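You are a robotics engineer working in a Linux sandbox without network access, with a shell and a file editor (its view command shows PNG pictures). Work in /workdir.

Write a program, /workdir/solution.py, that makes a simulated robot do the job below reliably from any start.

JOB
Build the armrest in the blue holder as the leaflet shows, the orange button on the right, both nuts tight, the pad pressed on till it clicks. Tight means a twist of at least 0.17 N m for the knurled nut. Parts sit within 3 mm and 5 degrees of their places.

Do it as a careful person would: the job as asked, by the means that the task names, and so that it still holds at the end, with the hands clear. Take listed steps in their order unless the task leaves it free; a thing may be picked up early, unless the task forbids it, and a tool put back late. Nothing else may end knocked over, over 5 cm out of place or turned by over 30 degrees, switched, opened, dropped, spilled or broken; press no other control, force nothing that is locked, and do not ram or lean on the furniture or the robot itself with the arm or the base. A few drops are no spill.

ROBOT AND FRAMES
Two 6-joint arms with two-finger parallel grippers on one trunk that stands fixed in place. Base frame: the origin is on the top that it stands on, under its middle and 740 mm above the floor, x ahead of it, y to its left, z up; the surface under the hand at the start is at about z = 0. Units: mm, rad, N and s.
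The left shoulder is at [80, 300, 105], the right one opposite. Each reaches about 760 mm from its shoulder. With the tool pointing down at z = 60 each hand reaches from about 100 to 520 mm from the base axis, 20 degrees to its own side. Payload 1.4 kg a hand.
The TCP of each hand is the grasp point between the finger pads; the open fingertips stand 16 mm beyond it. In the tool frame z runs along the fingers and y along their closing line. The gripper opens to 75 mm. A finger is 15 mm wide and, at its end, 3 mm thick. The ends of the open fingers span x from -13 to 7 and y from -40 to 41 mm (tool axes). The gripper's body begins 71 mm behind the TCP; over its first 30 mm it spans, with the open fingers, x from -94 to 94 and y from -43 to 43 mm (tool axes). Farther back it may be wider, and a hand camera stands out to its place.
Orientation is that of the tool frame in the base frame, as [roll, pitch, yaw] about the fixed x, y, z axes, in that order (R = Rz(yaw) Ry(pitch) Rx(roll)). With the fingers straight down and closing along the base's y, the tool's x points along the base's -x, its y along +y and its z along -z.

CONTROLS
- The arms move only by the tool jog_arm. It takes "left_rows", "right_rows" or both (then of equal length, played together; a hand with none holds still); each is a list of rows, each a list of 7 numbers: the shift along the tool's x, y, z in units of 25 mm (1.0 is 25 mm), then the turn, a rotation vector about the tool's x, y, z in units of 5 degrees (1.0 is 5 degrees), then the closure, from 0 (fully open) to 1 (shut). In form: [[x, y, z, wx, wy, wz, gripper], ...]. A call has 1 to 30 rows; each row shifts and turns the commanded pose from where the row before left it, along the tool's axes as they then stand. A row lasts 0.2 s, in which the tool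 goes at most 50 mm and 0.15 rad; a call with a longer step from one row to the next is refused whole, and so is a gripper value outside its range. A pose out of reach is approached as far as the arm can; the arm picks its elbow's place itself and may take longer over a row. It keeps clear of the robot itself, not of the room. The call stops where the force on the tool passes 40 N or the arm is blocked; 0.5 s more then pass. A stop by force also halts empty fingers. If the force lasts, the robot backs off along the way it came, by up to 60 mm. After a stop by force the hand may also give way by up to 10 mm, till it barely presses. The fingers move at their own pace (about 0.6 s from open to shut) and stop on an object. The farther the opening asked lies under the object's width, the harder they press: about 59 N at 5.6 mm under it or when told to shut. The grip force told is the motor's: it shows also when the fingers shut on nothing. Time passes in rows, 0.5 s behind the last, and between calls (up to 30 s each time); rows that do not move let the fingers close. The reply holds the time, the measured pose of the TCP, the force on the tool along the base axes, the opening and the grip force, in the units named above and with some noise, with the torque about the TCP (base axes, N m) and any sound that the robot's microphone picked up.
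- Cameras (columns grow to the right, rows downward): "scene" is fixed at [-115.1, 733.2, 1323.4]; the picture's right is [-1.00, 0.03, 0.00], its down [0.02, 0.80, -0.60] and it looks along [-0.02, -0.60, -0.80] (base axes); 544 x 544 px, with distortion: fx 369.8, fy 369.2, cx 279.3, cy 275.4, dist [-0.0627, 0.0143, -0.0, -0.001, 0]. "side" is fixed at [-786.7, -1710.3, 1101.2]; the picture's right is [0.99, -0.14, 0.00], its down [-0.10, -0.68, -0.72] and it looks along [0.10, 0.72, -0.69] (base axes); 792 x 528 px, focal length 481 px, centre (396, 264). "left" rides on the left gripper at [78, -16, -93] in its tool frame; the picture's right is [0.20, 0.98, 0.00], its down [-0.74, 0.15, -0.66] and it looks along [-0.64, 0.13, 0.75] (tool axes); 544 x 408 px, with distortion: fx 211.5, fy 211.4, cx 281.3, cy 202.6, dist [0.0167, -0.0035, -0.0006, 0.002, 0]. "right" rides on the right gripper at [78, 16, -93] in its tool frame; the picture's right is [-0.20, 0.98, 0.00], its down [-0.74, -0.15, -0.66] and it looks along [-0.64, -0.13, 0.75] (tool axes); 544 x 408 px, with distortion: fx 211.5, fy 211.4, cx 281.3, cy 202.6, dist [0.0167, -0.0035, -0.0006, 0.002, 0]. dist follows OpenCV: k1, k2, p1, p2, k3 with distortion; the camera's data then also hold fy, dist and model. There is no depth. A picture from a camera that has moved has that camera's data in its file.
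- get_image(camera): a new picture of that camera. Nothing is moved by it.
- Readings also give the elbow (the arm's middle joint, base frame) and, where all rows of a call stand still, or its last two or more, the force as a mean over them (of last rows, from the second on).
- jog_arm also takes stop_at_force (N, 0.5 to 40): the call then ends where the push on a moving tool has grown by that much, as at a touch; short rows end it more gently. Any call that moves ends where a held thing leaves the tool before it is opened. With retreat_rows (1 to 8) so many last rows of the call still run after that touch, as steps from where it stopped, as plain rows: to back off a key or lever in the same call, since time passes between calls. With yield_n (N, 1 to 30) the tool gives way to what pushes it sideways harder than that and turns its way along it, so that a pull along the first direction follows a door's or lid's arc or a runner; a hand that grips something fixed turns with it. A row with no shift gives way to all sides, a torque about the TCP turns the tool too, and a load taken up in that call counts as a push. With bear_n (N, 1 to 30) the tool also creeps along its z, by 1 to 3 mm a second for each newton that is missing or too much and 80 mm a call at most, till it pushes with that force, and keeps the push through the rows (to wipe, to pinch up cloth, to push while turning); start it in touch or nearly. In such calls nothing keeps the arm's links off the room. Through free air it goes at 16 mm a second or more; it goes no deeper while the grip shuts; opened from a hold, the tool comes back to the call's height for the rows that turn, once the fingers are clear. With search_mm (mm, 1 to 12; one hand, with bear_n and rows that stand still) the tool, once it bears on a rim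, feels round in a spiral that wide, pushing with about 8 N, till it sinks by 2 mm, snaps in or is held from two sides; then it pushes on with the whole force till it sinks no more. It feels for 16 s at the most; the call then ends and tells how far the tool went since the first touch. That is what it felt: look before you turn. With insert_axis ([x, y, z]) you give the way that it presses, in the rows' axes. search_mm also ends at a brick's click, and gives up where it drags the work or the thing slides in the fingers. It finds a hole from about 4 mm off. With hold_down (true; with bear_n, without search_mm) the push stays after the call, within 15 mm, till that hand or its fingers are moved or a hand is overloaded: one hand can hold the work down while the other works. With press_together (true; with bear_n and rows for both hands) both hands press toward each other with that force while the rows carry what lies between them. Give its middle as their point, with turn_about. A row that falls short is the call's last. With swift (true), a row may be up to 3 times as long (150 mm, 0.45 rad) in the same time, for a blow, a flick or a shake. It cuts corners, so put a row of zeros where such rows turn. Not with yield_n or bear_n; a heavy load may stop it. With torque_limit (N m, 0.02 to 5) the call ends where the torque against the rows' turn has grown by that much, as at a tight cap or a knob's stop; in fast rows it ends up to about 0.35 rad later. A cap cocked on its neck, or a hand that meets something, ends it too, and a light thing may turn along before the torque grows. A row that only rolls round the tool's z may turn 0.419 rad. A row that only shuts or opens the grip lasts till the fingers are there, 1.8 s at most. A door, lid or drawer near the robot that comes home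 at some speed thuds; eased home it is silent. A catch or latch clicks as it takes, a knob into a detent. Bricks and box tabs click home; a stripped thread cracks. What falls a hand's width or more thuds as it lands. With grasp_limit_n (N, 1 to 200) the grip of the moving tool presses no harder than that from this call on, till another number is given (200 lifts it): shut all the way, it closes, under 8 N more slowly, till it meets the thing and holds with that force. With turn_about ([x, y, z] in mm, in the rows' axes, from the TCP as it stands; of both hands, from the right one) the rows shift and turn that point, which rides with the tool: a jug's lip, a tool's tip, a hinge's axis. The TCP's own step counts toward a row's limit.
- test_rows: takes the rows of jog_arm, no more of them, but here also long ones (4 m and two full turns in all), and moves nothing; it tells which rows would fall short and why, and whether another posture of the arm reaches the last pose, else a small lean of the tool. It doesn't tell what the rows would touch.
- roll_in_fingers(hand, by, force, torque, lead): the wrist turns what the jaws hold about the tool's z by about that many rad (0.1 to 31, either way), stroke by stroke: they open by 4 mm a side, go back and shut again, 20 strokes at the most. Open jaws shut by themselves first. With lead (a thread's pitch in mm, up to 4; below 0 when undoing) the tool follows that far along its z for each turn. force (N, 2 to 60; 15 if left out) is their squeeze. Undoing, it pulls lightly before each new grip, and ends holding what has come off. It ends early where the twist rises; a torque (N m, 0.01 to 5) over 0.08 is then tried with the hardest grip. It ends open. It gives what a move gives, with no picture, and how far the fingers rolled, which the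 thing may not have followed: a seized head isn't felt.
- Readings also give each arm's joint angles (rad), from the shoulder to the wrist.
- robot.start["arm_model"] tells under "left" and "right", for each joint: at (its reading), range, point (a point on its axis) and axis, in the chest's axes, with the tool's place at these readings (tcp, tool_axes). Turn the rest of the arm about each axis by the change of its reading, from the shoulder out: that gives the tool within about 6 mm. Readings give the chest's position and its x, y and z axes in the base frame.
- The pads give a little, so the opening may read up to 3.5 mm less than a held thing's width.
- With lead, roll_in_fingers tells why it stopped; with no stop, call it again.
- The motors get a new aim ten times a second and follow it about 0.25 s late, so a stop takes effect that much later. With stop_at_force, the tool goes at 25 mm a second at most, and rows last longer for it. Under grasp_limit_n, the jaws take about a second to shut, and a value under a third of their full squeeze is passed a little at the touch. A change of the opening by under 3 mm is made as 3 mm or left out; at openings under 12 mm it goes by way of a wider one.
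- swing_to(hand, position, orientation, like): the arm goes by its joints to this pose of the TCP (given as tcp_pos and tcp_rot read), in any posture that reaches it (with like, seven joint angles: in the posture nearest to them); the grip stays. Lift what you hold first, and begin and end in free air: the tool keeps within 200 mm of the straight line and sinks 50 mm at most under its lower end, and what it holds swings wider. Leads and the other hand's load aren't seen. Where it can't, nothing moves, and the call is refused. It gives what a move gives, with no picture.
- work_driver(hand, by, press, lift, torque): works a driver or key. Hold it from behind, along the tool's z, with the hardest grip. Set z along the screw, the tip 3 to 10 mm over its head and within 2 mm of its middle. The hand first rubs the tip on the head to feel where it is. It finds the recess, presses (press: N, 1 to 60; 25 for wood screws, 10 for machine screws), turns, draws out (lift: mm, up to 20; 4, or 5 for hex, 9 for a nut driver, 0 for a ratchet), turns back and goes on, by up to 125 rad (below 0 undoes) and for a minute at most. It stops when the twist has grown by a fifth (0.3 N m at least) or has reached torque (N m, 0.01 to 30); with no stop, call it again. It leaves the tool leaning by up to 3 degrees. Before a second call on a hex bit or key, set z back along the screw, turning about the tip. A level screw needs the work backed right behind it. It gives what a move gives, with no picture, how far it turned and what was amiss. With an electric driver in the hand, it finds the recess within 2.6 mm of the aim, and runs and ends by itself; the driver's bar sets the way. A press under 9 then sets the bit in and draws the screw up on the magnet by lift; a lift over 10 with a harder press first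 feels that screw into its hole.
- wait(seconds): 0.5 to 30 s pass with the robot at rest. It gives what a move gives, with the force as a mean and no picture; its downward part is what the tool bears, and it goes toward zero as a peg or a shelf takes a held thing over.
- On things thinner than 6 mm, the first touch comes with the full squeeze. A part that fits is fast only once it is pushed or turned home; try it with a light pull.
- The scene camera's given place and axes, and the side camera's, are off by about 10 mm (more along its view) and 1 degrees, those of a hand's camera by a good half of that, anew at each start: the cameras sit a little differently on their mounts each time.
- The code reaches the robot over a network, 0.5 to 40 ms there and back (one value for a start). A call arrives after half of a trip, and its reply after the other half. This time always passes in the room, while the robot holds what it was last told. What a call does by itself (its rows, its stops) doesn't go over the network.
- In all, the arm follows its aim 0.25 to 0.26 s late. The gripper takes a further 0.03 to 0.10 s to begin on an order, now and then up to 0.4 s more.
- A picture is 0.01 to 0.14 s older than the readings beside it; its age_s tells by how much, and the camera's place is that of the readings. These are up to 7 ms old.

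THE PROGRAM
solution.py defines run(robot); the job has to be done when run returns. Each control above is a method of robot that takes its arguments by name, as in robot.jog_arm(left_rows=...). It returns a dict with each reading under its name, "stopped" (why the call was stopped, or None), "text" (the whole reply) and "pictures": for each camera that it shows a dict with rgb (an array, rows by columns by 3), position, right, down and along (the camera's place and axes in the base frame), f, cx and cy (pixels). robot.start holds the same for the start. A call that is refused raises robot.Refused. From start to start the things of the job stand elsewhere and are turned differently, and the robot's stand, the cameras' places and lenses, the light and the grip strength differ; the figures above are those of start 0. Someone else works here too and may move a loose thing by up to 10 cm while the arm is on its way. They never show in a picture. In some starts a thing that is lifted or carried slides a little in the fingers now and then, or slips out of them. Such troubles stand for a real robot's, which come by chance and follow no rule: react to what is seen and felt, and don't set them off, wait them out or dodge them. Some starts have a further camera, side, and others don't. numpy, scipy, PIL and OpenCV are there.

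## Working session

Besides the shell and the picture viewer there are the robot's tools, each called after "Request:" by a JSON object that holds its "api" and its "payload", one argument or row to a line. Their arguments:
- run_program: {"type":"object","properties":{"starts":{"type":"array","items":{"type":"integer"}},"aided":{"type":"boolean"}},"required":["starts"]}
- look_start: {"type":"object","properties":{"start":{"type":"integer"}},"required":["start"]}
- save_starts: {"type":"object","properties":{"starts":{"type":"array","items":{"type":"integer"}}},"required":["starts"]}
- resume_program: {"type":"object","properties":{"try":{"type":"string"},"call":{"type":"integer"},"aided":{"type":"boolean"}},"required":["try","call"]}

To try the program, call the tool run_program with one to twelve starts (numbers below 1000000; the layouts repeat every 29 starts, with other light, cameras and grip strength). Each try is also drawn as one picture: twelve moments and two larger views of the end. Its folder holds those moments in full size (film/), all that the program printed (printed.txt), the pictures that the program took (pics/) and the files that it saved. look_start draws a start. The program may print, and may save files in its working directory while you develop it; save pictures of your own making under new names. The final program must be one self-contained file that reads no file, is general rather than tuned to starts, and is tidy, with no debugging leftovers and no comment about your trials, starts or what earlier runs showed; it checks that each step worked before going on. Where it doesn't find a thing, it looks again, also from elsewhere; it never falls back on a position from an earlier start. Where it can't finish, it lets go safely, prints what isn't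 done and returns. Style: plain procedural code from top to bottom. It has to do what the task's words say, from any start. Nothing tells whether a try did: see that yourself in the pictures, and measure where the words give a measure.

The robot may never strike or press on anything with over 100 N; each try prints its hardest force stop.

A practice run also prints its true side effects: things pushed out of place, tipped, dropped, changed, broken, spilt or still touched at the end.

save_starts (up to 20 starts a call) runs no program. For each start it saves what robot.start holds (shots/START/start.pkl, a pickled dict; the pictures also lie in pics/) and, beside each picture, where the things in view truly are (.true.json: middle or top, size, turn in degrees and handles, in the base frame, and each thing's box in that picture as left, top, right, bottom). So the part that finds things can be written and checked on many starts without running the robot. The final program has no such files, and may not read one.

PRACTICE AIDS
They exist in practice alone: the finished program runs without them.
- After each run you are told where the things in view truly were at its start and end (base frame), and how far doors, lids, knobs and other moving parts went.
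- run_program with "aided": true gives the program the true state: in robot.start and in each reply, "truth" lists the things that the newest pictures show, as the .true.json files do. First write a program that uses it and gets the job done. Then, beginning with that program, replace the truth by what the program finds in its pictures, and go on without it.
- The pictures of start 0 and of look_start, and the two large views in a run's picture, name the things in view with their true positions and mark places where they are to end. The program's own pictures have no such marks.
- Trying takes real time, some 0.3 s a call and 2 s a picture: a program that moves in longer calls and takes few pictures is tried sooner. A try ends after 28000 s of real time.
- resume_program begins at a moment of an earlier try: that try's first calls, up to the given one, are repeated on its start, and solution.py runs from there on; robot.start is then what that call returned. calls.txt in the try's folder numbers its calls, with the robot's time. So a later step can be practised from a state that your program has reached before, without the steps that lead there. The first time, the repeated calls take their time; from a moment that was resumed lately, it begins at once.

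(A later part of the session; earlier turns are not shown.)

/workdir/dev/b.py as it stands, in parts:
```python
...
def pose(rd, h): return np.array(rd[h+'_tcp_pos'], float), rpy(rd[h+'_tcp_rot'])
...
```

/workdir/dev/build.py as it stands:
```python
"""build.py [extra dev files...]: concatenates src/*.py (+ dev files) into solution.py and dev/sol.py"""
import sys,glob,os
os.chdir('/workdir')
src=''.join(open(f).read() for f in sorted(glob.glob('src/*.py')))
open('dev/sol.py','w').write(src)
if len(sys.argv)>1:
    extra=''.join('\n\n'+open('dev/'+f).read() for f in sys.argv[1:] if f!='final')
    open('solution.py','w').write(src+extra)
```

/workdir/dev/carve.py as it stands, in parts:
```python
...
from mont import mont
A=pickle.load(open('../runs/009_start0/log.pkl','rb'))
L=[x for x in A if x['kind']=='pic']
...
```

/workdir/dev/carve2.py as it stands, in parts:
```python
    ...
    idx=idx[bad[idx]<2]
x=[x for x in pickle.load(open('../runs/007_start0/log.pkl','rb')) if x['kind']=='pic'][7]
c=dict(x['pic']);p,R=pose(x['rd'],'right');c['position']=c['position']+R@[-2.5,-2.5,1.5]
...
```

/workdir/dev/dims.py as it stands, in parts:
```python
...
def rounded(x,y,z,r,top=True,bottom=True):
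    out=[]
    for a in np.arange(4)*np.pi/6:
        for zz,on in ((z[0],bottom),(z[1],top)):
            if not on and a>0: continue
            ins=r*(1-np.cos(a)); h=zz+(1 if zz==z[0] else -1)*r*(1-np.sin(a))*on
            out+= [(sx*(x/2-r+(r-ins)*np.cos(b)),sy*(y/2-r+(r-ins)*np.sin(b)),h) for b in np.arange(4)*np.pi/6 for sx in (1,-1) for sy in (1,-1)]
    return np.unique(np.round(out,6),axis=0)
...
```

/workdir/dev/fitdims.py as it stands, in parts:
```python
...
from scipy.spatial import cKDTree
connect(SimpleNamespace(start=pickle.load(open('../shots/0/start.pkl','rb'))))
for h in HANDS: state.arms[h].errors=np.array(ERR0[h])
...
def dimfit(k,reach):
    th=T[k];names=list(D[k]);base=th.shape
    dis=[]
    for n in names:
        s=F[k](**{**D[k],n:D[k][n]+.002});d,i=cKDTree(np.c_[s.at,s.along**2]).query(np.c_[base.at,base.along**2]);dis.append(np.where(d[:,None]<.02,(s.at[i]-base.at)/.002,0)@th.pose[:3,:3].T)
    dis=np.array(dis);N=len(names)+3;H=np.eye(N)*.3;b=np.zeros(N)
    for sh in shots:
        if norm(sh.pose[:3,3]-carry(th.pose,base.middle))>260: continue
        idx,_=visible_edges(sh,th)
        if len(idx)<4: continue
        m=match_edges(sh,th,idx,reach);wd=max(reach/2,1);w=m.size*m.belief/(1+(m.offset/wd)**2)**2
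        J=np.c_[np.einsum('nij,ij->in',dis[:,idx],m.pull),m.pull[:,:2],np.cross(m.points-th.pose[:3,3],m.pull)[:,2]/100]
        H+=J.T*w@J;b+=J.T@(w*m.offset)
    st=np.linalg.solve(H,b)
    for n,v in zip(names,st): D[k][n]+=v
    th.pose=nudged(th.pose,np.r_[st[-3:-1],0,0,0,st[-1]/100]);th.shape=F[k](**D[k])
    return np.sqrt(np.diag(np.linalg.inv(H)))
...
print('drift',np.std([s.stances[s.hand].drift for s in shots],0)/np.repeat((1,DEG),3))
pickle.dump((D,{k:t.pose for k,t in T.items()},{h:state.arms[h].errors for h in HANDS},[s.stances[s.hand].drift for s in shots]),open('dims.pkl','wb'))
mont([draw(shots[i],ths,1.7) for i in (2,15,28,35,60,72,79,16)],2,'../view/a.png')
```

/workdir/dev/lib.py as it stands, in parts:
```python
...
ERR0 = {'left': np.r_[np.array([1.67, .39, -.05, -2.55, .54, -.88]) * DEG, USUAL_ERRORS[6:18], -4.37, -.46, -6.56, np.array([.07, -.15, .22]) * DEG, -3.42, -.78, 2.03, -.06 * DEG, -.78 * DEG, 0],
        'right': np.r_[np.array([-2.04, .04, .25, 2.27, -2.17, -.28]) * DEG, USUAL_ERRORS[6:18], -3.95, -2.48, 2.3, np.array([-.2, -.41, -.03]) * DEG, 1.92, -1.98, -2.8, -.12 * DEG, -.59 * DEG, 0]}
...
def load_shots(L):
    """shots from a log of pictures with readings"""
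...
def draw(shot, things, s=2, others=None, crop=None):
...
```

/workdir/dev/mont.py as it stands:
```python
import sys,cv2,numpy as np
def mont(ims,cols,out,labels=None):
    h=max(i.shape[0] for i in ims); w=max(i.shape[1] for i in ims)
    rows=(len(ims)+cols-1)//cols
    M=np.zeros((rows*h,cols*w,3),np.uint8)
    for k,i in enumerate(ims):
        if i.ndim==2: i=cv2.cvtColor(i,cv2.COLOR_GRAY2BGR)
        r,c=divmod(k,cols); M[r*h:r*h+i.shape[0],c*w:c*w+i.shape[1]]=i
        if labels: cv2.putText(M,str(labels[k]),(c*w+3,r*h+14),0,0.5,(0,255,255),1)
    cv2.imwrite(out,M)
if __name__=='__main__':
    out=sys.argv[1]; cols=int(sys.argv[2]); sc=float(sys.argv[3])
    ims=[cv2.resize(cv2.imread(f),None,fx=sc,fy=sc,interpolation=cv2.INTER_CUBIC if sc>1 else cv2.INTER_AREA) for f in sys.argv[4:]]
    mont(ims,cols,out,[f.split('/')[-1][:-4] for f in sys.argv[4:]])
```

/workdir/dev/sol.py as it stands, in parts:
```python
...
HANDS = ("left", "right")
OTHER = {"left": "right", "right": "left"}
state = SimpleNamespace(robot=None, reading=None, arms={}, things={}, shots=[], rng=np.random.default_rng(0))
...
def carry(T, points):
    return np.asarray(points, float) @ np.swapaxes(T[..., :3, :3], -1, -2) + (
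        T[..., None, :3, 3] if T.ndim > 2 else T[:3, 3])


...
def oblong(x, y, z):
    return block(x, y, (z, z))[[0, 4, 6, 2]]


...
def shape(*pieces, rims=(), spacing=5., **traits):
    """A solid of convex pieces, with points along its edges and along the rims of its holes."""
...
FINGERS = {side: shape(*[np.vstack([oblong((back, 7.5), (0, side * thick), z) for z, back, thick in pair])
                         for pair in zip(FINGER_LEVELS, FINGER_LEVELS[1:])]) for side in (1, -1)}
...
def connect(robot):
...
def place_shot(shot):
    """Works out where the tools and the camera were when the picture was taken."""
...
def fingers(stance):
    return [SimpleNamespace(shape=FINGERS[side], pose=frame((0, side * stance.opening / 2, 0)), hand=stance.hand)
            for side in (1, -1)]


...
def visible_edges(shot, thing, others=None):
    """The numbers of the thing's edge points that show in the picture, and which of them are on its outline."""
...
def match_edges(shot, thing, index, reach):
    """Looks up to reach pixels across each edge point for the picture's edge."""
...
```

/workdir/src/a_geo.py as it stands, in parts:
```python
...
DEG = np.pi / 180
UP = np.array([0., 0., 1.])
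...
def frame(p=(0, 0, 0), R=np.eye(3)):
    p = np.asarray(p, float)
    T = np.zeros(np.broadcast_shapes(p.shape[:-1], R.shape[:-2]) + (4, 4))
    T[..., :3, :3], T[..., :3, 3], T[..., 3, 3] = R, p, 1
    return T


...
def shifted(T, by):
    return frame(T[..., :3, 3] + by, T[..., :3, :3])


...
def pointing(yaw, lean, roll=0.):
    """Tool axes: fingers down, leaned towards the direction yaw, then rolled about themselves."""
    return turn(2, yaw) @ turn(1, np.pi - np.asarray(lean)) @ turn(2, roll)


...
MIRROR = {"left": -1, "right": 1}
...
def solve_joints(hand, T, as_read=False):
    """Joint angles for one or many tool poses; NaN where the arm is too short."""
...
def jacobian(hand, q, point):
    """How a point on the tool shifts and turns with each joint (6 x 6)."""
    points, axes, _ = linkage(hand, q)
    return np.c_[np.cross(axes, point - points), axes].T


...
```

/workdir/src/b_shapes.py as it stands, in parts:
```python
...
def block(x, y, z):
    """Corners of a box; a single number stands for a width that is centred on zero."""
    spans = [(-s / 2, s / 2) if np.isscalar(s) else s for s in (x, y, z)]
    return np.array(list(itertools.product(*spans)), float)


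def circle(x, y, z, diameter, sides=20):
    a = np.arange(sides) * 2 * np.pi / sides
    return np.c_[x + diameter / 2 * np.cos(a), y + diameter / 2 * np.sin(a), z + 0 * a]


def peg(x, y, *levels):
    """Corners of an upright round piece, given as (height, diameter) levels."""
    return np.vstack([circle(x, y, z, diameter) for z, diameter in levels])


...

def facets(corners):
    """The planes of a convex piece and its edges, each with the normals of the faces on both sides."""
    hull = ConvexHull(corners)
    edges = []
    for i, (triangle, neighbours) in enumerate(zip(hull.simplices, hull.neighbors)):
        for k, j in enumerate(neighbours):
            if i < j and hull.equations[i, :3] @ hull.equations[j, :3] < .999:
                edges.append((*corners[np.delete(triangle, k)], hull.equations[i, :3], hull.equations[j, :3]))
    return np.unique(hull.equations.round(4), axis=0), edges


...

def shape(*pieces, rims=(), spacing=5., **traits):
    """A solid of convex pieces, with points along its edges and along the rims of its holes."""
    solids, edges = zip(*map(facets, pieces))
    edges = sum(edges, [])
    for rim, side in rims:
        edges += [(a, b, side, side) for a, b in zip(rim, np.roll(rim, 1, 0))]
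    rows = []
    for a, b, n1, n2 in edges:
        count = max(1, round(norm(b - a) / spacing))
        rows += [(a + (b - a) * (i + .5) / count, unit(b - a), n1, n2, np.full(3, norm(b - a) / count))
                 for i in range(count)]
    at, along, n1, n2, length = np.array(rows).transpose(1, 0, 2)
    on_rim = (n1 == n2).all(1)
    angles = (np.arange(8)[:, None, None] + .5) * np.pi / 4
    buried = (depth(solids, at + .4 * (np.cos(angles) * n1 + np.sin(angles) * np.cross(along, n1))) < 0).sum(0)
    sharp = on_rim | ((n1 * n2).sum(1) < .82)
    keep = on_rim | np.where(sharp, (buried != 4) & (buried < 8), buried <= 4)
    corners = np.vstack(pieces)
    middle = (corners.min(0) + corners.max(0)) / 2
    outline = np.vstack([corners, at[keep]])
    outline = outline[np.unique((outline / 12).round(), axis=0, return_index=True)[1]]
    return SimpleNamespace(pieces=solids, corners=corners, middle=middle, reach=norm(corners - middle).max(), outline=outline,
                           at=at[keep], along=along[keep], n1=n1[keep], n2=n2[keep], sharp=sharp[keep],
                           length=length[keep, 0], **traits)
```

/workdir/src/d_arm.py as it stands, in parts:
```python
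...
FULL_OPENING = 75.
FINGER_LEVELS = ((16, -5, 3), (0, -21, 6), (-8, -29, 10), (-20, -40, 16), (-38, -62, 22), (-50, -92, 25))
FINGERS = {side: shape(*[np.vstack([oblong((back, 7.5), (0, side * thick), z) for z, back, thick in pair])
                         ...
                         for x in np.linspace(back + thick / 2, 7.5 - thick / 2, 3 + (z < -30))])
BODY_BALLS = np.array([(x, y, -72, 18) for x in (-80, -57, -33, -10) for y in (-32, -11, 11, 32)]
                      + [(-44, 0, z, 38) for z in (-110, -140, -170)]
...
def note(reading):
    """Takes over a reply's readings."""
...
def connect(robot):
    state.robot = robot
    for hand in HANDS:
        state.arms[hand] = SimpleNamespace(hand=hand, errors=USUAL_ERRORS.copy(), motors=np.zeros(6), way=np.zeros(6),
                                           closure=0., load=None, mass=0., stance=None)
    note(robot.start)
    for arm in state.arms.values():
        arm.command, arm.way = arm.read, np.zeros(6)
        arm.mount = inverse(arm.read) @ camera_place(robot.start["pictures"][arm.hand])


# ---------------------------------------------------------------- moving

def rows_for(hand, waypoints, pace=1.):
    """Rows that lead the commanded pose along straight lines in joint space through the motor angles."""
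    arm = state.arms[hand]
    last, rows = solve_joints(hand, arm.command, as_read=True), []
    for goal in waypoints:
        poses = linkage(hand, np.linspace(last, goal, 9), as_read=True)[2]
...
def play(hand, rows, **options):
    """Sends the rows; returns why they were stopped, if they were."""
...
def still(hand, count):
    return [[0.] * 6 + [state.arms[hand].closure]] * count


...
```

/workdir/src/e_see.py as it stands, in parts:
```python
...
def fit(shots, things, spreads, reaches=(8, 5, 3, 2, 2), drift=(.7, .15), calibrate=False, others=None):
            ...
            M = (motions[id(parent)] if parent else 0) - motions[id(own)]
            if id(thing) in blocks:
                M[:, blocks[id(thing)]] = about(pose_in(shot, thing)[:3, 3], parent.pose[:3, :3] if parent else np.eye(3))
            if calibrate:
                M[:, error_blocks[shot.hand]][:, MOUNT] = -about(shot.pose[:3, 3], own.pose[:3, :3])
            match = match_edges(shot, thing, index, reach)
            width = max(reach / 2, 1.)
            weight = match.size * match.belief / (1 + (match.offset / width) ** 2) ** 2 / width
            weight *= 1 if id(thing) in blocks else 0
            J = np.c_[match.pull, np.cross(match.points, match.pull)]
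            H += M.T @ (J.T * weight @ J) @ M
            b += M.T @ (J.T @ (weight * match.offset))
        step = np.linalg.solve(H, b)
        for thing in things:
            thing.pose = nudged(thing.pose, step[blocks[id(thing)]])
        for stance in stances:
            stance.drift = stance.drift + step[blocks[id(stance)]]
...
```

View /workdir/view/a.png

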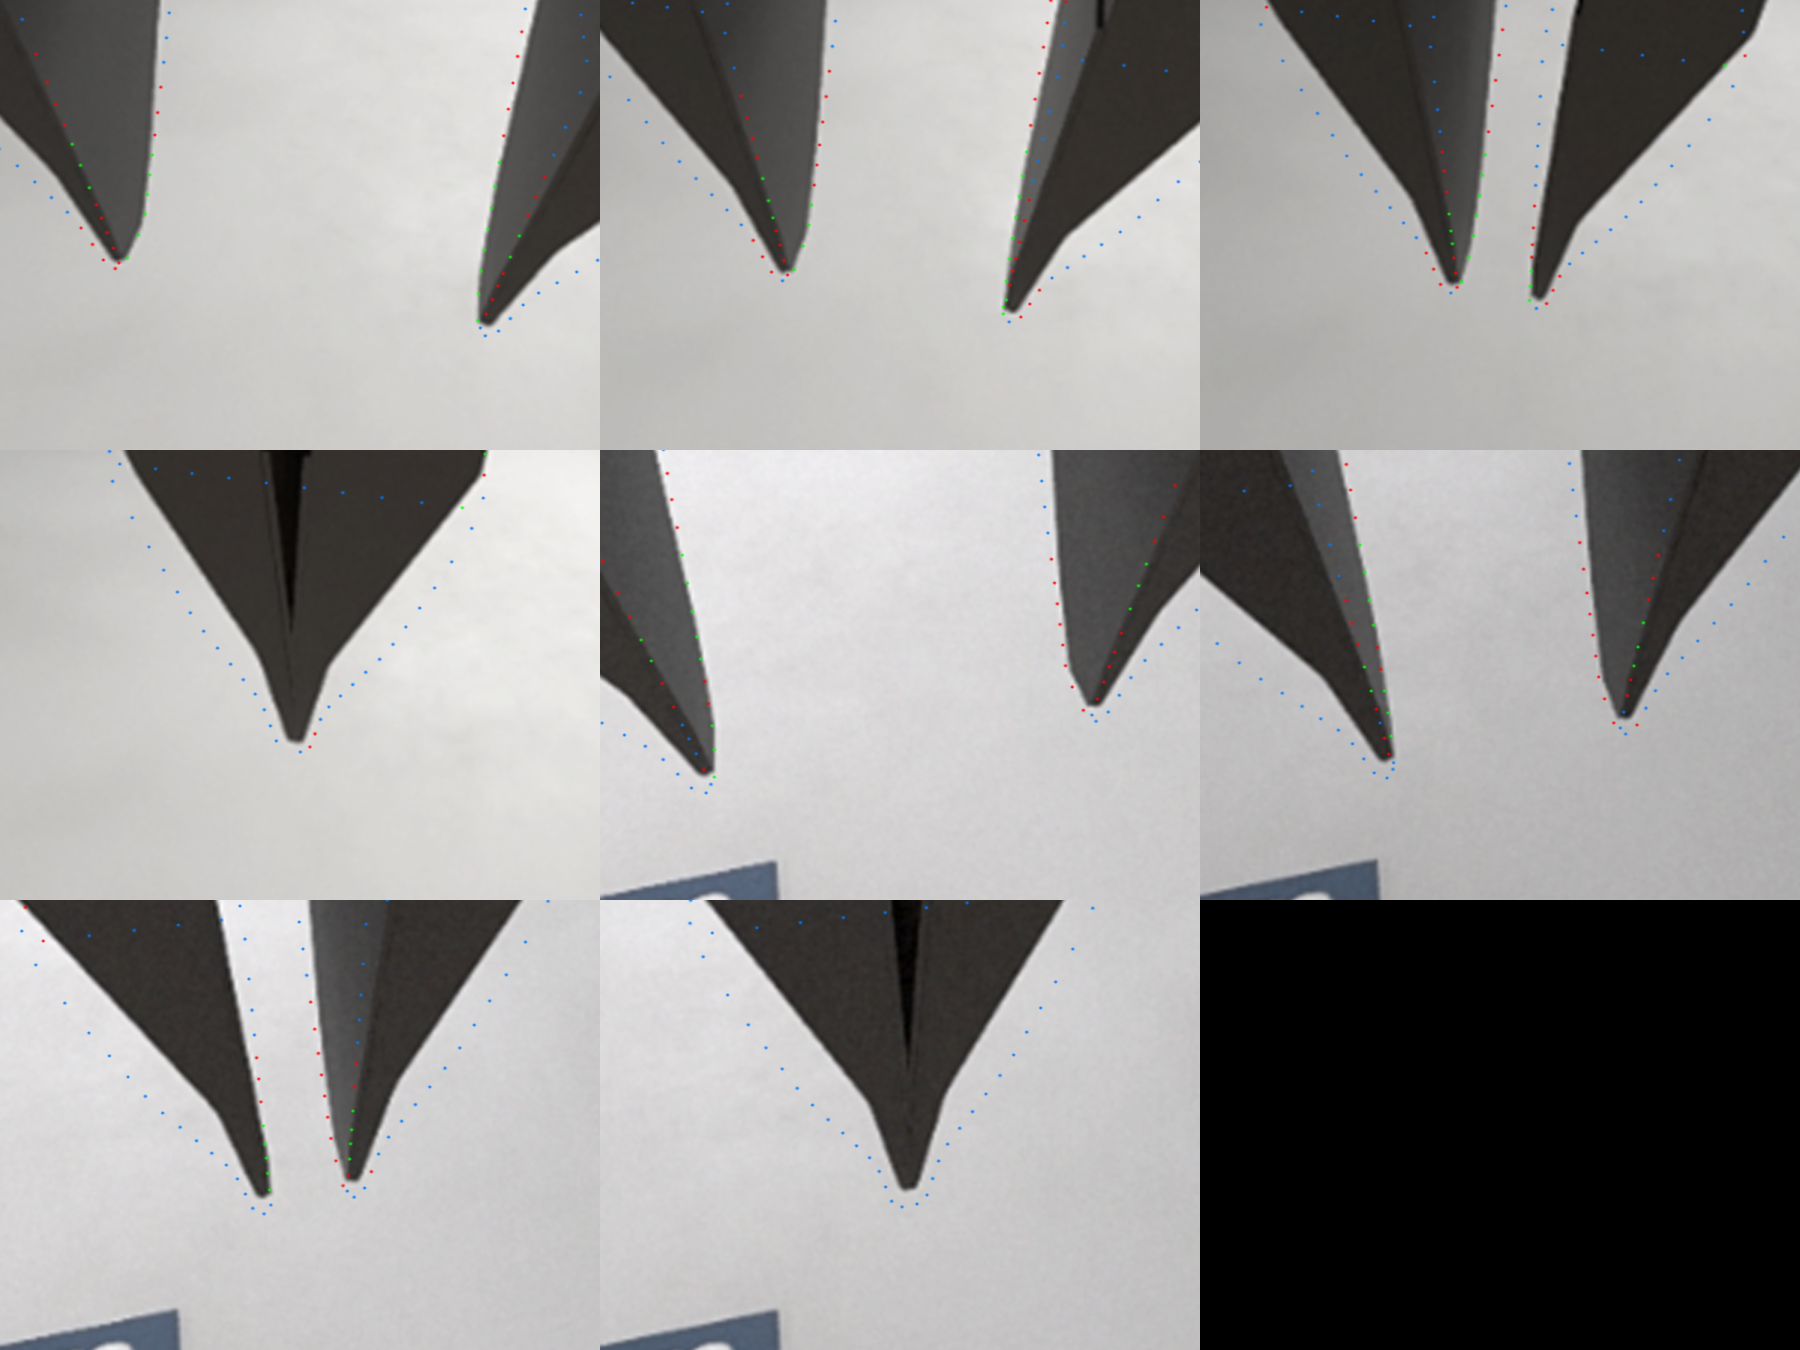

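```bash
cd /workdir/dev; cat > fitfinger.py <<'E'
import inspect
from sol import *
import sol
exec(open('lib.py').read()); exec(open('dims.py').read())
from mont import mont
from scipy.spatial import cKDTree
connect(SimpleNamespace(start=pickle.load(open('../shots/0/start.pkl','rb'))))
D,P,E,_=pickle.load(open('dims.pkl','rb'))
for h in HANDS: state.arms[h].errors=E[h]
L=pickle.load(open('../runs/007_start0/log.pkl','rb'))
for x in L: x['way']={h:np.zeros(6) for h in HANDS}
shots=load_shots(L)
L=pickle.load(open('../runs/009_start0/log.pkl','rb'))
for x in L: x['way']={h:np.zeros(6) for h in HANDS}
out=load_shots(L)
def finger(side,z0=14,z1=0,f0=7,f1=7,f2=7.5,b0=-3,b1=-19,b2=-56,t0=1.5,t1=3.5,t2=19,i0=0,i1=0,i2=2.5):
    lv=[(z0,b0,f0,t0,i0),(z1,b1,f1,t1,i1),(-38,b2,f2,t2,i2)]
    return shape(*[np.vstack([oblong((b,f),(side*i,side*t),z) for z,b,f,t,i in pair]) for pair in zip(lv,lv[1:])],spacing=2)
d={n:float(p.default) for n,p in list(inspect.signature(finger).parameters.items())[1:]};names=list(d)
mnt=np.zeros((2,3));od=np.zeros((len(out),3))
for reach in (8,8,6,6,4,4,3,3,2,2,2,2):
    N=len(names)+6+3*len(out);H=np.diag([.2]*len(names)+[10]*6+[1.]*3*len(out));b=np.zeros(N);b[len(names):]=-np.r_[10*mnt.ravel(),od.ravel()]
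    for side in (1,-1): FINGERS[side]=finger(side,**d)
    for k,side in enumerate((1,-1)):
        base=FINGERS[side];dis=[]
        for n in names:
            s=finger(side,**{**d,n:d[n]+.002});dd,i=cKDTree(np.c_[s.at,s.along**2]).query(np.c_[base.at,base.along**2]);dis.append(np.where(dd[:,None]<.02,(s.at[i]-base.at)/.002,0))
        dis=np.array(dis)
        for j,sh in enumerate(shots+out):
            own=j<len(shots);h=sh.hand if own else OTHER[sh.hand]
            th=fingers(sh.stances[h])[k];idx,o=visible_edges(sh,th);idx=idx[base.at[idx,2]>-34]
            if len(idx)<4: continue
            m=match_edges(sh,th,idx,reach if own else min(reach,4));wd=max(reach/2,1);w=m.size*m.belief/(1+(m.offset/wd)**2)**2
            pl=m.pull@sh.stances[h].pose[:3,:3];J=np.zeros((len(idx),N));J[:,:len(names)]=np.einsum('nij,ij->in',dis[:,idx],pl)
            if own: c=len(names)+3*HANDS.index(h);J[:,c:c+3]=-pl
            else: c=len(names)+6+3*(j-len(shots));J[:,c:c+3]=-m.pull
            H+=J.T*w@J;b+=J.T@(w*m.offset)
    st=np.linalg.solve(H,b)
    for n,v in zip(names,st): d[n]+=v
    dm=st[len(names):][:6].reshape(2,3);mnt+=dm;do=st[len(names)+6:].reshape(-1,3);od+=do
    for h,v in zip(HANDS,dm): state.arms[h].errors[18:21]+=v
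    for s in shots+out: place_shot(s)
    for s,v in zip(out,od): s.pose[:3,3]+=v
print(' '.join(f'{n}={v:.1f}({e:.1f})' for (n,v),e in zip(d.items(),np.diag(np.linalg.inv(H))**.5)),mnt,od)
ims=[]
for i in (0,2,5,7,11):
    s=shots[i];st=s.stances[s.hand]
    ims.append(draw(s,fingers(st),2,crop=(carry(st.pose,[0,0,0]),200,150)))
for s in out[:7]:
    st=s.stances[OTHER[s.hand]];ims.append(draw(s,fingers(st),2,crop=(carry(st.pose,[0,0,0]),200,150)))
mont(ims,4,'../view/a.png')
E
python fitfinger.py
```

```text
z0=15.6(0.2) z1=-11.6(0.4) f0=5.0(0.2) f1=5.4(0.2) f2=5.5(0.2) b0=-6.7(0.3) b1=-30.4(0.4) b2=-54.6(0.5) t0=2.9(0.1) t1=7.4(0.1) t2=18.3(0.2) i0=0.0(0.1) i1=0.9(0.1) i2=2.6(0.1) [[-0.37 -0.31 -0.34]
 [ 0.46  0.67  0.73]] [[-0.18 -0.04 -0.88]
 [-1.17 -0.38 -2.58]
 [-0.99 -0.15 -1.83]
 [-0.92 -0.12 -1.32]
 [-0.51 -0.19 -0.34]
 [-0.53 -0.64 -0.59]
 [-0.6  -0.97 -0.8 ]
 [-0.73 -0.91 -0.83]
 [-0.61 -0.76 -0.61]
 [-0.59 -0.25 -0.38]
 [-0.74 -0.2  -0.03]
 [-0.54 -0.22  0.41]
 [-0.72 -0.51  0.88]
 [-0.21 -0.56  1.04]
 [ 0.17 -0.33  0.31]
 [-0.19  0.05 -0.28]]
```

View /workdir/view/a.png

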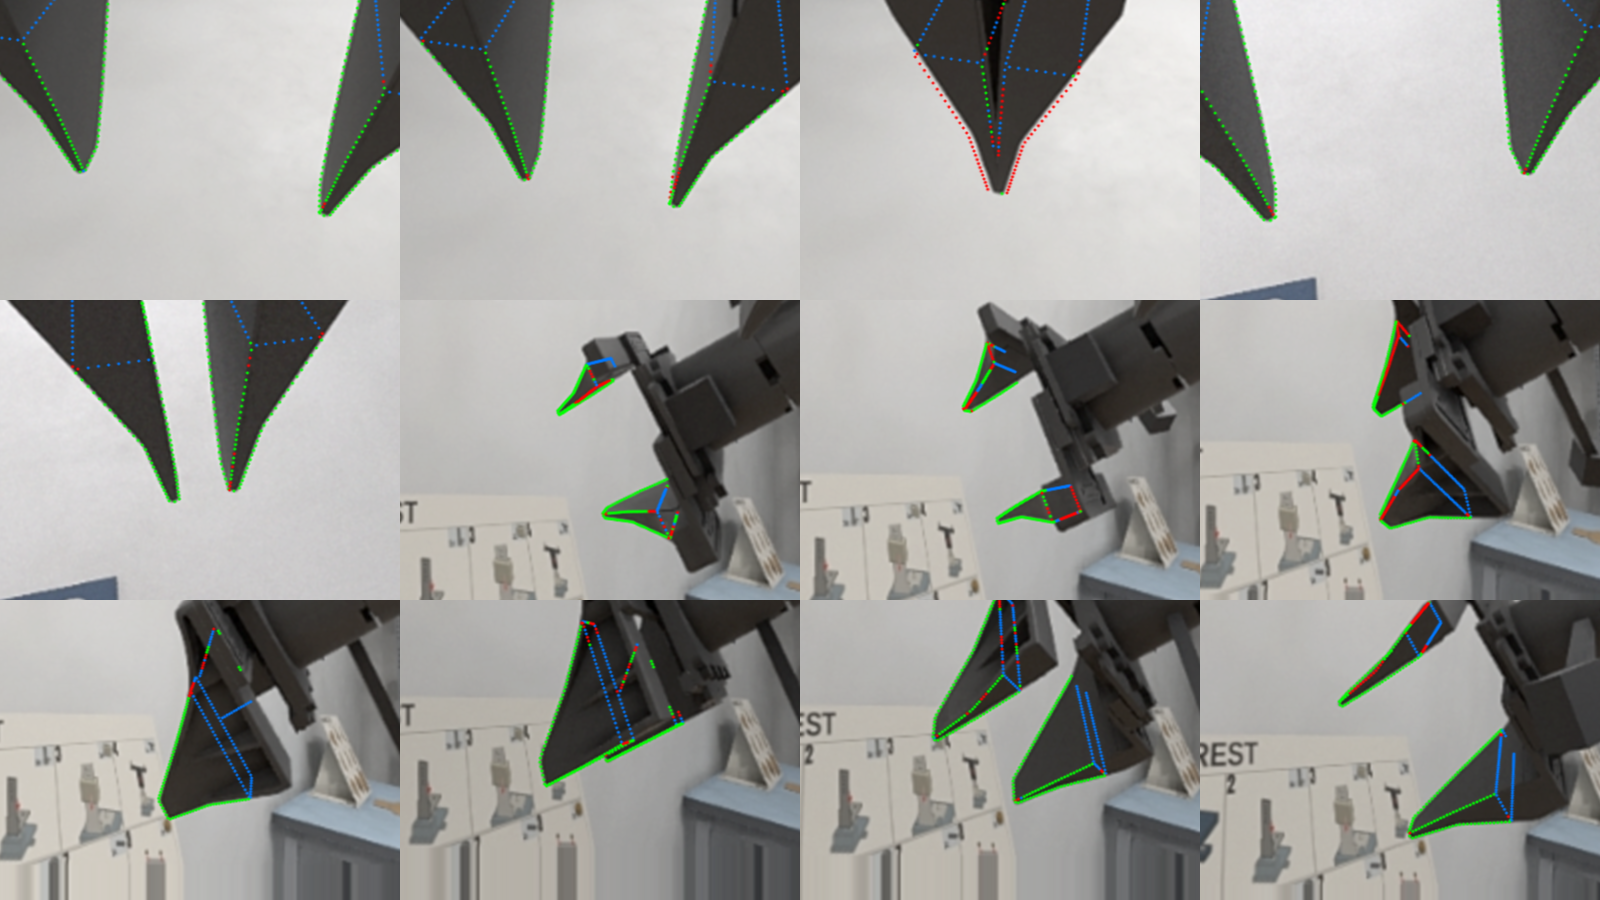

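```bash
cd /workdir; python - <<'E'
s=open('src/d_arm.py').read()
a=s.index("FINGER_LEVELS =");b=s.index("BODY_BALLS =")
s=s[:a]+'''FINGER_LEVELS = ((15.6, (-6.7, 5), (0, 2.9)), (-11.6, (-30.4, 5.4), (.9, 7.4)), (-38, (-54.6, 5.5), (2.6, 18.3)),
                 (-54, (-92, 6), (3, 26)))
FINGER = [np.vstack([oblong(x, y, z) for z, x, y in pair]) for pair in zip(FINGER_LEVELS, FINGER_LEVELS[1:])]
FINGERS = {side: shape(*[piece * (1, side, 1) for piece in FINGER], spacing=3, edges_above=-34) for side in (1, -1)}
FINGER_BALLS = np.array([(x, thick / 2, z, thick / 2) for z, back, thick in (
    (14.2, -8, 3), (9, -12.5, 4), (2, -18.5, 5.2), (-7, -26.5, 6.8), (-18, -36, 10), (-30, -47, 15), (-43, -68, 21))
    for x in np.linspace(back + thick / 2, 5.4 - thick / 2, 3 + (z < 0))])
'''+s[b:]
s=s.replace("""        arm.command, arm.way = arm.read, np.zeros(6)
""","""        arm.command, arm.way, arm.bias, arm.band = arm.read, np.zeros(6), np.zeros(6), FRICTION_BAND.copy()
""")
s=s.replace("# ---------------------------------------------------------------- moving\n","""# ---------------------------------------------------------------- moving

# A joint rests up to its friction band (rad) away from its command, and gives way to torque by its stiffness.
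FRICTION_BAND = np.array([.008, .012, .016, .016, .014, .012])
STIFFNESS = np.array([80., 80., 80., 10., 10., 10.])

""")
open('src/d_arm.py','w').write(s)
s=open('src/b_shapes.py').read()
s=s.replace("rims=(), spacing=5., **traits","rims=(), spacing=5., edges_above=-np.inf, **traits").replace("    keep = on_rim | np.where(sharp, (buried != 4) & (buried < 8), buried <= 4)\n","    keep = (on_rim | np.where(sharp, (buried != 4) & (buried < 8), buried <= 4)) & (at[:, 2] > edges_above)\n")
s=s.replace('''def facets(''','''def rounded(x, y, z, radius):
    """Corners of a box from height zero to z whose edges are all rounded."""
    a, b = (angles.ravel() for angles in np.meshgrid(*[np.arange(4) * np.pi / 6] * 2))
    bulge = np.unique(np.c_[np.cos(a) * np.cos(b), np.cos(a) * np.sin(b), np.sin(a)].round(6), axis=0)
    return np.vstack([corner + np.sign(corner) * (bulge - 1) * radius for corner in block(x, y, z)]) + UP * z / 2


def bevelled(x, y, z, bevel):
    """Corners of a box whose top edges are cut off."""
    return np.vstack([block(x, y, (z[0], z[1] - bevel)), oblong(np.add(x, (bevel, -bevel)), np.add(y, (bevel, -bevel)), z[1])])


def facets(''')
open('src/b_shapes.py','w').write(s)
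s=open('src/e_see.py').read()
s=s.replace("weight *= 1 if id(thing) in blocks else 0","weight *= 1 if id(thing) in blocks else .3")
open('src/e_see.py','w').write(s)
E
cat > src/c_parts.py <<'E'


# ---------------------------------------------------------------- the things on the table

STUD_X, BUTTON_X, HEAD_TOP = 75., 47., 101.
SHAPES = {
    "holder": shape(block((-26.5, 134), 95, (0, 11.7)), bevelled((-20, -4), (-41, 41), (11.7, 42), 2),
                    *[bevelled((-4, 30), y, (11.7, 42), 2) for y in ((25.7, 41), (-41, -25.7))],
                    *[peg(x, 0, (11.7, 7.8), (23.3, 7.8), (26, 4.4)) for x in (60, 100)],
                    *[block((43, 66.5), y, (0, 7.8)) for y in ((47.5, 70), (-70, -47.5))]),
    "bracket": shape(block((3, 120), 50, (0, 6)), block(6, 50, (0, 48)),
                     np.vstack([block(6, 40, (48, 163)), oblong(2.5, 36.5, 165)]),
                     rims=[(circle(x, 0, 6, 9.5), UP) for x in (60, 100)]),
    "sleeve": shape(rounded(54, 24, 40, 2), rims=[(oblong(40.7, 6.6, z), side * UP) for z, side in ((40, 1), (0, -1))], spacing=4),
    "column": shape(block(55, 25.7, (0, 95)), block(176, 40, (95, HEAD_TOP)),
                    *[peg(x, 0, (HEAD_TOP, 13.8), (121, 13.8)) for x in (STUD_X, -STUD_X)],
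                    *[peg(x, 0, (121, 5.5), (133.7, 5.5), (135, 4)) for x in (STUD_X, -STUD_X)],
                    rims=[(circle(BUTTON_X, 0, z, 21.3), side * UP) for z, side in ((HEAD_TOP, 1), (95, -1))]),
    "button": shape(peg(0, 0, (0, 14), (2.8, 20), (22, 20)), peg(0, 0, (22, 28), (30, 28)),
                    peg(0, 0, (30, 6), (35.3, 6), (37.2, 3.8)), spacing=3),
    "spring": shape(peg(0, 0, (0, 10.8), (11.5, 10.8)), spacing=3),
    "cover": shape(block(183, 47, (0, 26)), rims=[(circle(x, 0, 26, 7.6), UP) for x in (STUD_X, -STUD_X)]),
    "nut": shape(peg(0, 0, (0, 21.8), (11, 21.8)), rims=[(circle(0, 0, z, 6.5), side * UP) for z, side in ((11, 1), (0, -1))], spacing=3),
    "pad": shape(rounded(215, 58, 31, 4.7)),
    "stand": shape(block(120, 70, (0, 11.7)), block(38.5, 5, (11.7, 31))),
    "board": shape(block(210, 50, (0, 8))),
    "leaflet": shape(block(420, 193, (0, 265))),
}
E
cat > dev/x_fine.py <<'E'
def cmd_q(h): return solve_joints(h, state.arms[h].command, as_read=True)
def run(robot):
    connect(robot)
    for h in HANDS: state.arms[h].errors = np.array(ERR0[h])
    note(robot.start)
    rng = np.random.default_rng(1)
    for h in HANDS:
        a = state.arms[h]
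        play(h, rows_for(h, [a.motors - (0, .35, 0, 0, 0, 0)]))
        for lean, yaw in ((35, .3), (55, -.4)):
            q0 = solve_joints(h, frame((400, -200 * MIRROR[h], 290), pointing(yaw * MIRROR[h], lean * DEG, .2)))
            play(h, rows_for(h, [q0]) + still(h, 1))
            X = []; Y = []
            for back, hold in ((.012, 2), (.025, 2), (.012, 1)):
                for s in (1, -1):
                    E = []
                    for k in range(6):
                        g = q0 + rng.normal(size=6) * .004
                        rows = rows_for(h, [g - s * (a.band + back)]) + still(h, hold) + rows_for(h, [g + s * a.band]) + still(h, 2)
                        play(h, rows); E.append((a.motors - g) * 1e3)
                        X.append(cmd_q(h) - a.motors); Y.append(jacobian(h, a.motors, a.read[:3, 3]).T @ np.r_[np.array(state.reading[h + '_mean force']) / 1e3, state.reading[h + '_ft_torque']])
                    m0 = a.motors; play(h, rows_for(h, [a.motors]) + still(h, 2))
                    print(h, lean, back, hold, s, 'mean', np.mean(E, 0).round(1), 'std', np.std(E, 0).round(1), 'recentre', ((a.motors - m0) * 1e3).round(1))
            X = np.array(X); Y = np.array(Y); print('kp', [np.polyfit(X[:, j], Y[:, j], 1).round(2) for j in range(6)])
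            for j in range(6):
                E = []; m0 = a.motors.copy(); O = []
                for k in range(6):
                    g = m0.copy(); g[j] += rng.normal() * .004; e = np.eye(6)[j]
                    play(h, rows_for(h, [g - e * (a.band + .012)]) + still(h, 2) + rows_for(h, [g + e * a.band]) + still(h, 2)); E.append((a.motors - g)[j] * 1e3); O.append((a.motors - g) * 1e3 * (1 - e))
                print('  single', j, np.round(E, 1), 'others', np.abs(O).max(0).round(1))
                play(h, rows_for(h, [a.motors]) + still(h, 1))
            m0 = a.motors.copy(); tr = []
            for k in range(1, 14):
                play(h, rows_for(h, [m0 + np.eye(6)[1] * .004 * k]) + still(h, 1)); tr.append((a.motors - m0) * 1e3)
            print('j2 steps', np.array(tr)[:, 1].round(1), 'others', np.abs(tr).max(0).round(1))
        T = shifted(a.command, (8, 0, 0))
        for k in range(2):
            note(robot.swing_to(hand=h, position=list(T[:3, 3]), orientation=list(Rotation.from_matrix(T[:3, :3]).as_euler('xyz')))); a.command = T
            tau = jacobian(h, a.motors, a.read[:3, 3]).T @ np.r_[np.array(state.reading[h + '_ft_force']) / 1e3, state.reading[h + '_ft_torque']]
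            print('swing', state.reading['t'], (cmd_q(h) - a.motors) * 1e3, -tau / STIFFNESS * 1e3)
E
python dev/build.py lib.py x_fine.py
```

```text
(no output)
```

Request:
{"api": "run_program", "payload": {
  "starts": [0],
  "aided": true
}}

```text
start 0: the program ran to its end; ended at 612 s after 398 calls; force stops 0; side effects: none; picture: runs/012_start0/film.png
truly, at the start (base frame, mm): arm bracket middle [119.0, 5.0, 83.0], turned 143.0 degrees; guide sleeve middle [244.0, 309.0, 20.0], turned -43.0 degrees; arm column middle [459.0, 91.0, 68.0], turned 111.0 degrees; height button middle [197.0, -182.0, 19.0], turned 134.0 degrees; button spring middle [463.0, -51.0, 6.0], turned -73.0 degrees; head cover middle [330.0, -275.0, 13.0], turned -97.0 degrees; knurled nut middle [79.0, -160.0, 6.0], turned -83.0 degrees; knurled nut middle [168.0, -373.0, 6.0], turned 104.0 degrees; arm pad middle [432.0, -257.0, 16.0], turned -85.0 degrees; column stand middle [366.0, 300.0, 16.0], turned -90.0 degrees; fittings board middle [256.0, -230.0, 6.0], turned -90.0 degrees; leaflet middle [612.0, -284.0, 133.0], turned -92.0 degrees
truly, at the end (base frame, mm): arm bracket middle [119.0, 5.0, 83.0], turned 143.0 degrees; guide sleeve middle [244.0, 309.0, 20.0], turned -43.0 degrees; arm column middle [459.0, 91.0, 68.0], turned 111.0 degrees; height button middle [197.0, -182.0, 19.0], turned 134.0 degrees; head cover middle [330.0, -275.0, 13.0], turned -97.0 degrees; knurled nut middle [79.0, -160.0, 6.0], turned -83.0 degrees; knurled nut middle [168.0, -373.0, 6.0], turned 104.0 degrees; arm pad middle [432.0, -257.0, 16.0], turned -85.0 degrees; leaflet middle [612.0, -284.0, 133.0], turned -92.0 degrees; column stand middle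 [366.0, 300.0, 16.0], turned -90.0 degrees; fittings board middle [256.0, -230.0, 6.0], turned -90.0 degrees
std [ 2.6  3.8 10.7  5.9  2.2  3. ] recentre [ 0.9 -1.6  4.8 -2.1 -0.2  0. ]
kp [array([-39.68,  -0.03]), array([-52.85,  -0.01]), array([-34.8 ,   0.09]), array([-19.71,  -0.05]), array([9.32, 0.03]), array([-9.07, -0.01])]
  single 0 [-3.8 -1.8 -0.8  0.   2.8 -0.5] others [0.  1.5 2.8 1.4 1.9 1.4]
  single 1 [-9.2 -8.3 -1.6 -3.7 -3.2  0. ] others [3.7 0.  4.5 2.6 2.8 2. ]
  single 2 [-0.7 12.1  7.5 18.2 19.3 12.6] others [1.1 2.  0.  2.4 1.8 1.5]
  single 3 [-2.3 -9.4 -5.2 -4.4  1.5  2.2] others [4.  2.1 5.1 0.  3.5 1.9]
  single 4 [ 3.6  0.3  1.9  2.4  1.6 -2.6] others [1.7 1.7 2.6 2.9 0.  1.1]
  single 5 [-0.4 -0.9  1.1 -1.8 -1.4 -4.2] others [1.1 2.3 3.5 2.4 2.5 0. ]
j2 steps [-0.1  0.6  0.6  0.4  4.9  5.   7.1 23.8 23.4 24.6 24.6 24.4 39.9] others [ 1.8 39.9  3.4  2.4  2.2  1.5]
right 55 0.012 2 1 mean [ 1.8 -1.   3.9 -1.5 -4.1  3.7] std [3.3 4.6 7.8 3.4 3.5 2. ] recentre [-0.7 -1.  -0.1 -0.4  1.6 -1.3]
right 55 0.012 2 -1 mean [3.7 0.2 4.9 3.7 2.6 2. ] std [2.2 4.6 5.3 3.3 2.7 1.6] recentre [ 2.3  0.3  1.9 -2.   0.2  0.3]
right 55 0.025 2 1 mean [-1.5  1.1  2.7 -1.5 -4.9  0.1] std [2.2 2.5 6.5 4.3 3.2 3.6] recentre [-3.8 -0.3 -0.5  1.4 -2.4 -3.9]
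right 55 0.025 2 -1 mean [-1.1 -0.   1.8 -1.3  0.4 -1.4] std [2.5 5.7 8.3 6.9 2.1 3.5] recentre [ 0.2  0.9 -1.4  2.  -1.3  2.2]
right 55 0.012 1 1 mean [-3.5 -1.8  2.6  0.1 -6.3  0. ] std [2.7 4.9 9.6 4.7 2.7 2.3] recentre [-4.   0.6 -2.6  1.1 -1.3 -2.3]
right 55 0.012 1 -1 mean [-3.5  7.9  0.1  0.6 -4.2 -2.9] std [2.  2.7 6.3 4.3 3.3 1.4] recentre [ 0.4 -1.1  3.6 -1.6  0.3 -0.3]
kp [array([-45.83,   0.02]), array([-54.58,   0.11]), array([-48.42,   0.04]), array([-18.85,   0.06]), array([17.3 , -0.08]), array([-1.02, -0.01])]
  single 0 [-2.8 -2.9 -6.6 -1.5 -0.3  0.6] others [0.  0.5 2.1 1.8 3.5 1.5]
  single 1 [-2.2  0.4 -0.6  3.1  4.2 -3.8] others [1.9 0.  2.7 3.7 1.5 2.1]
  single 2 [  1.2  -2.1   0.5   5.5  -0.3 -12.3] others [3.8 1.1 0.  2.8 3.  1.7]
  single 3 [  1.1  -4.9  -5.6  -0.8 -10.9  -5.2] others [1.4 2.  2.9 0.  1.9 1.9]
  single 4 [-9.7 -8.3 -5.7 -7.9 -9.3 -8.8] others [2.9 0.9 1.  1.9 0.  1.9]
  single 5 [ 0.1 -5.8 -6.6  2.1  2.6 -6.8] others [1.4 2.1 2.8 3.3 2.2 0. ]
j2 steps [ 0.  -1.1 -0.4  1.6  6.9  6.7 15.3 15.2 22.5 23.5 29.9 29.5 41.2] others [ 2.1 41.2  5.4  5.7  2.8  4.1]
swing 611.6 [ -7.5   14.55 -24.28  -6.86  -4.67  -9.33] [   2.79  -13.21  -28.8  -151.52   13.91   19.85]
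swing 612.3 [ -7.67  11.76 -18.05  -9.43  -7.32 -10.97] [   3.61  -13.36  -29.36 -155.54   13.73   16.66]
```

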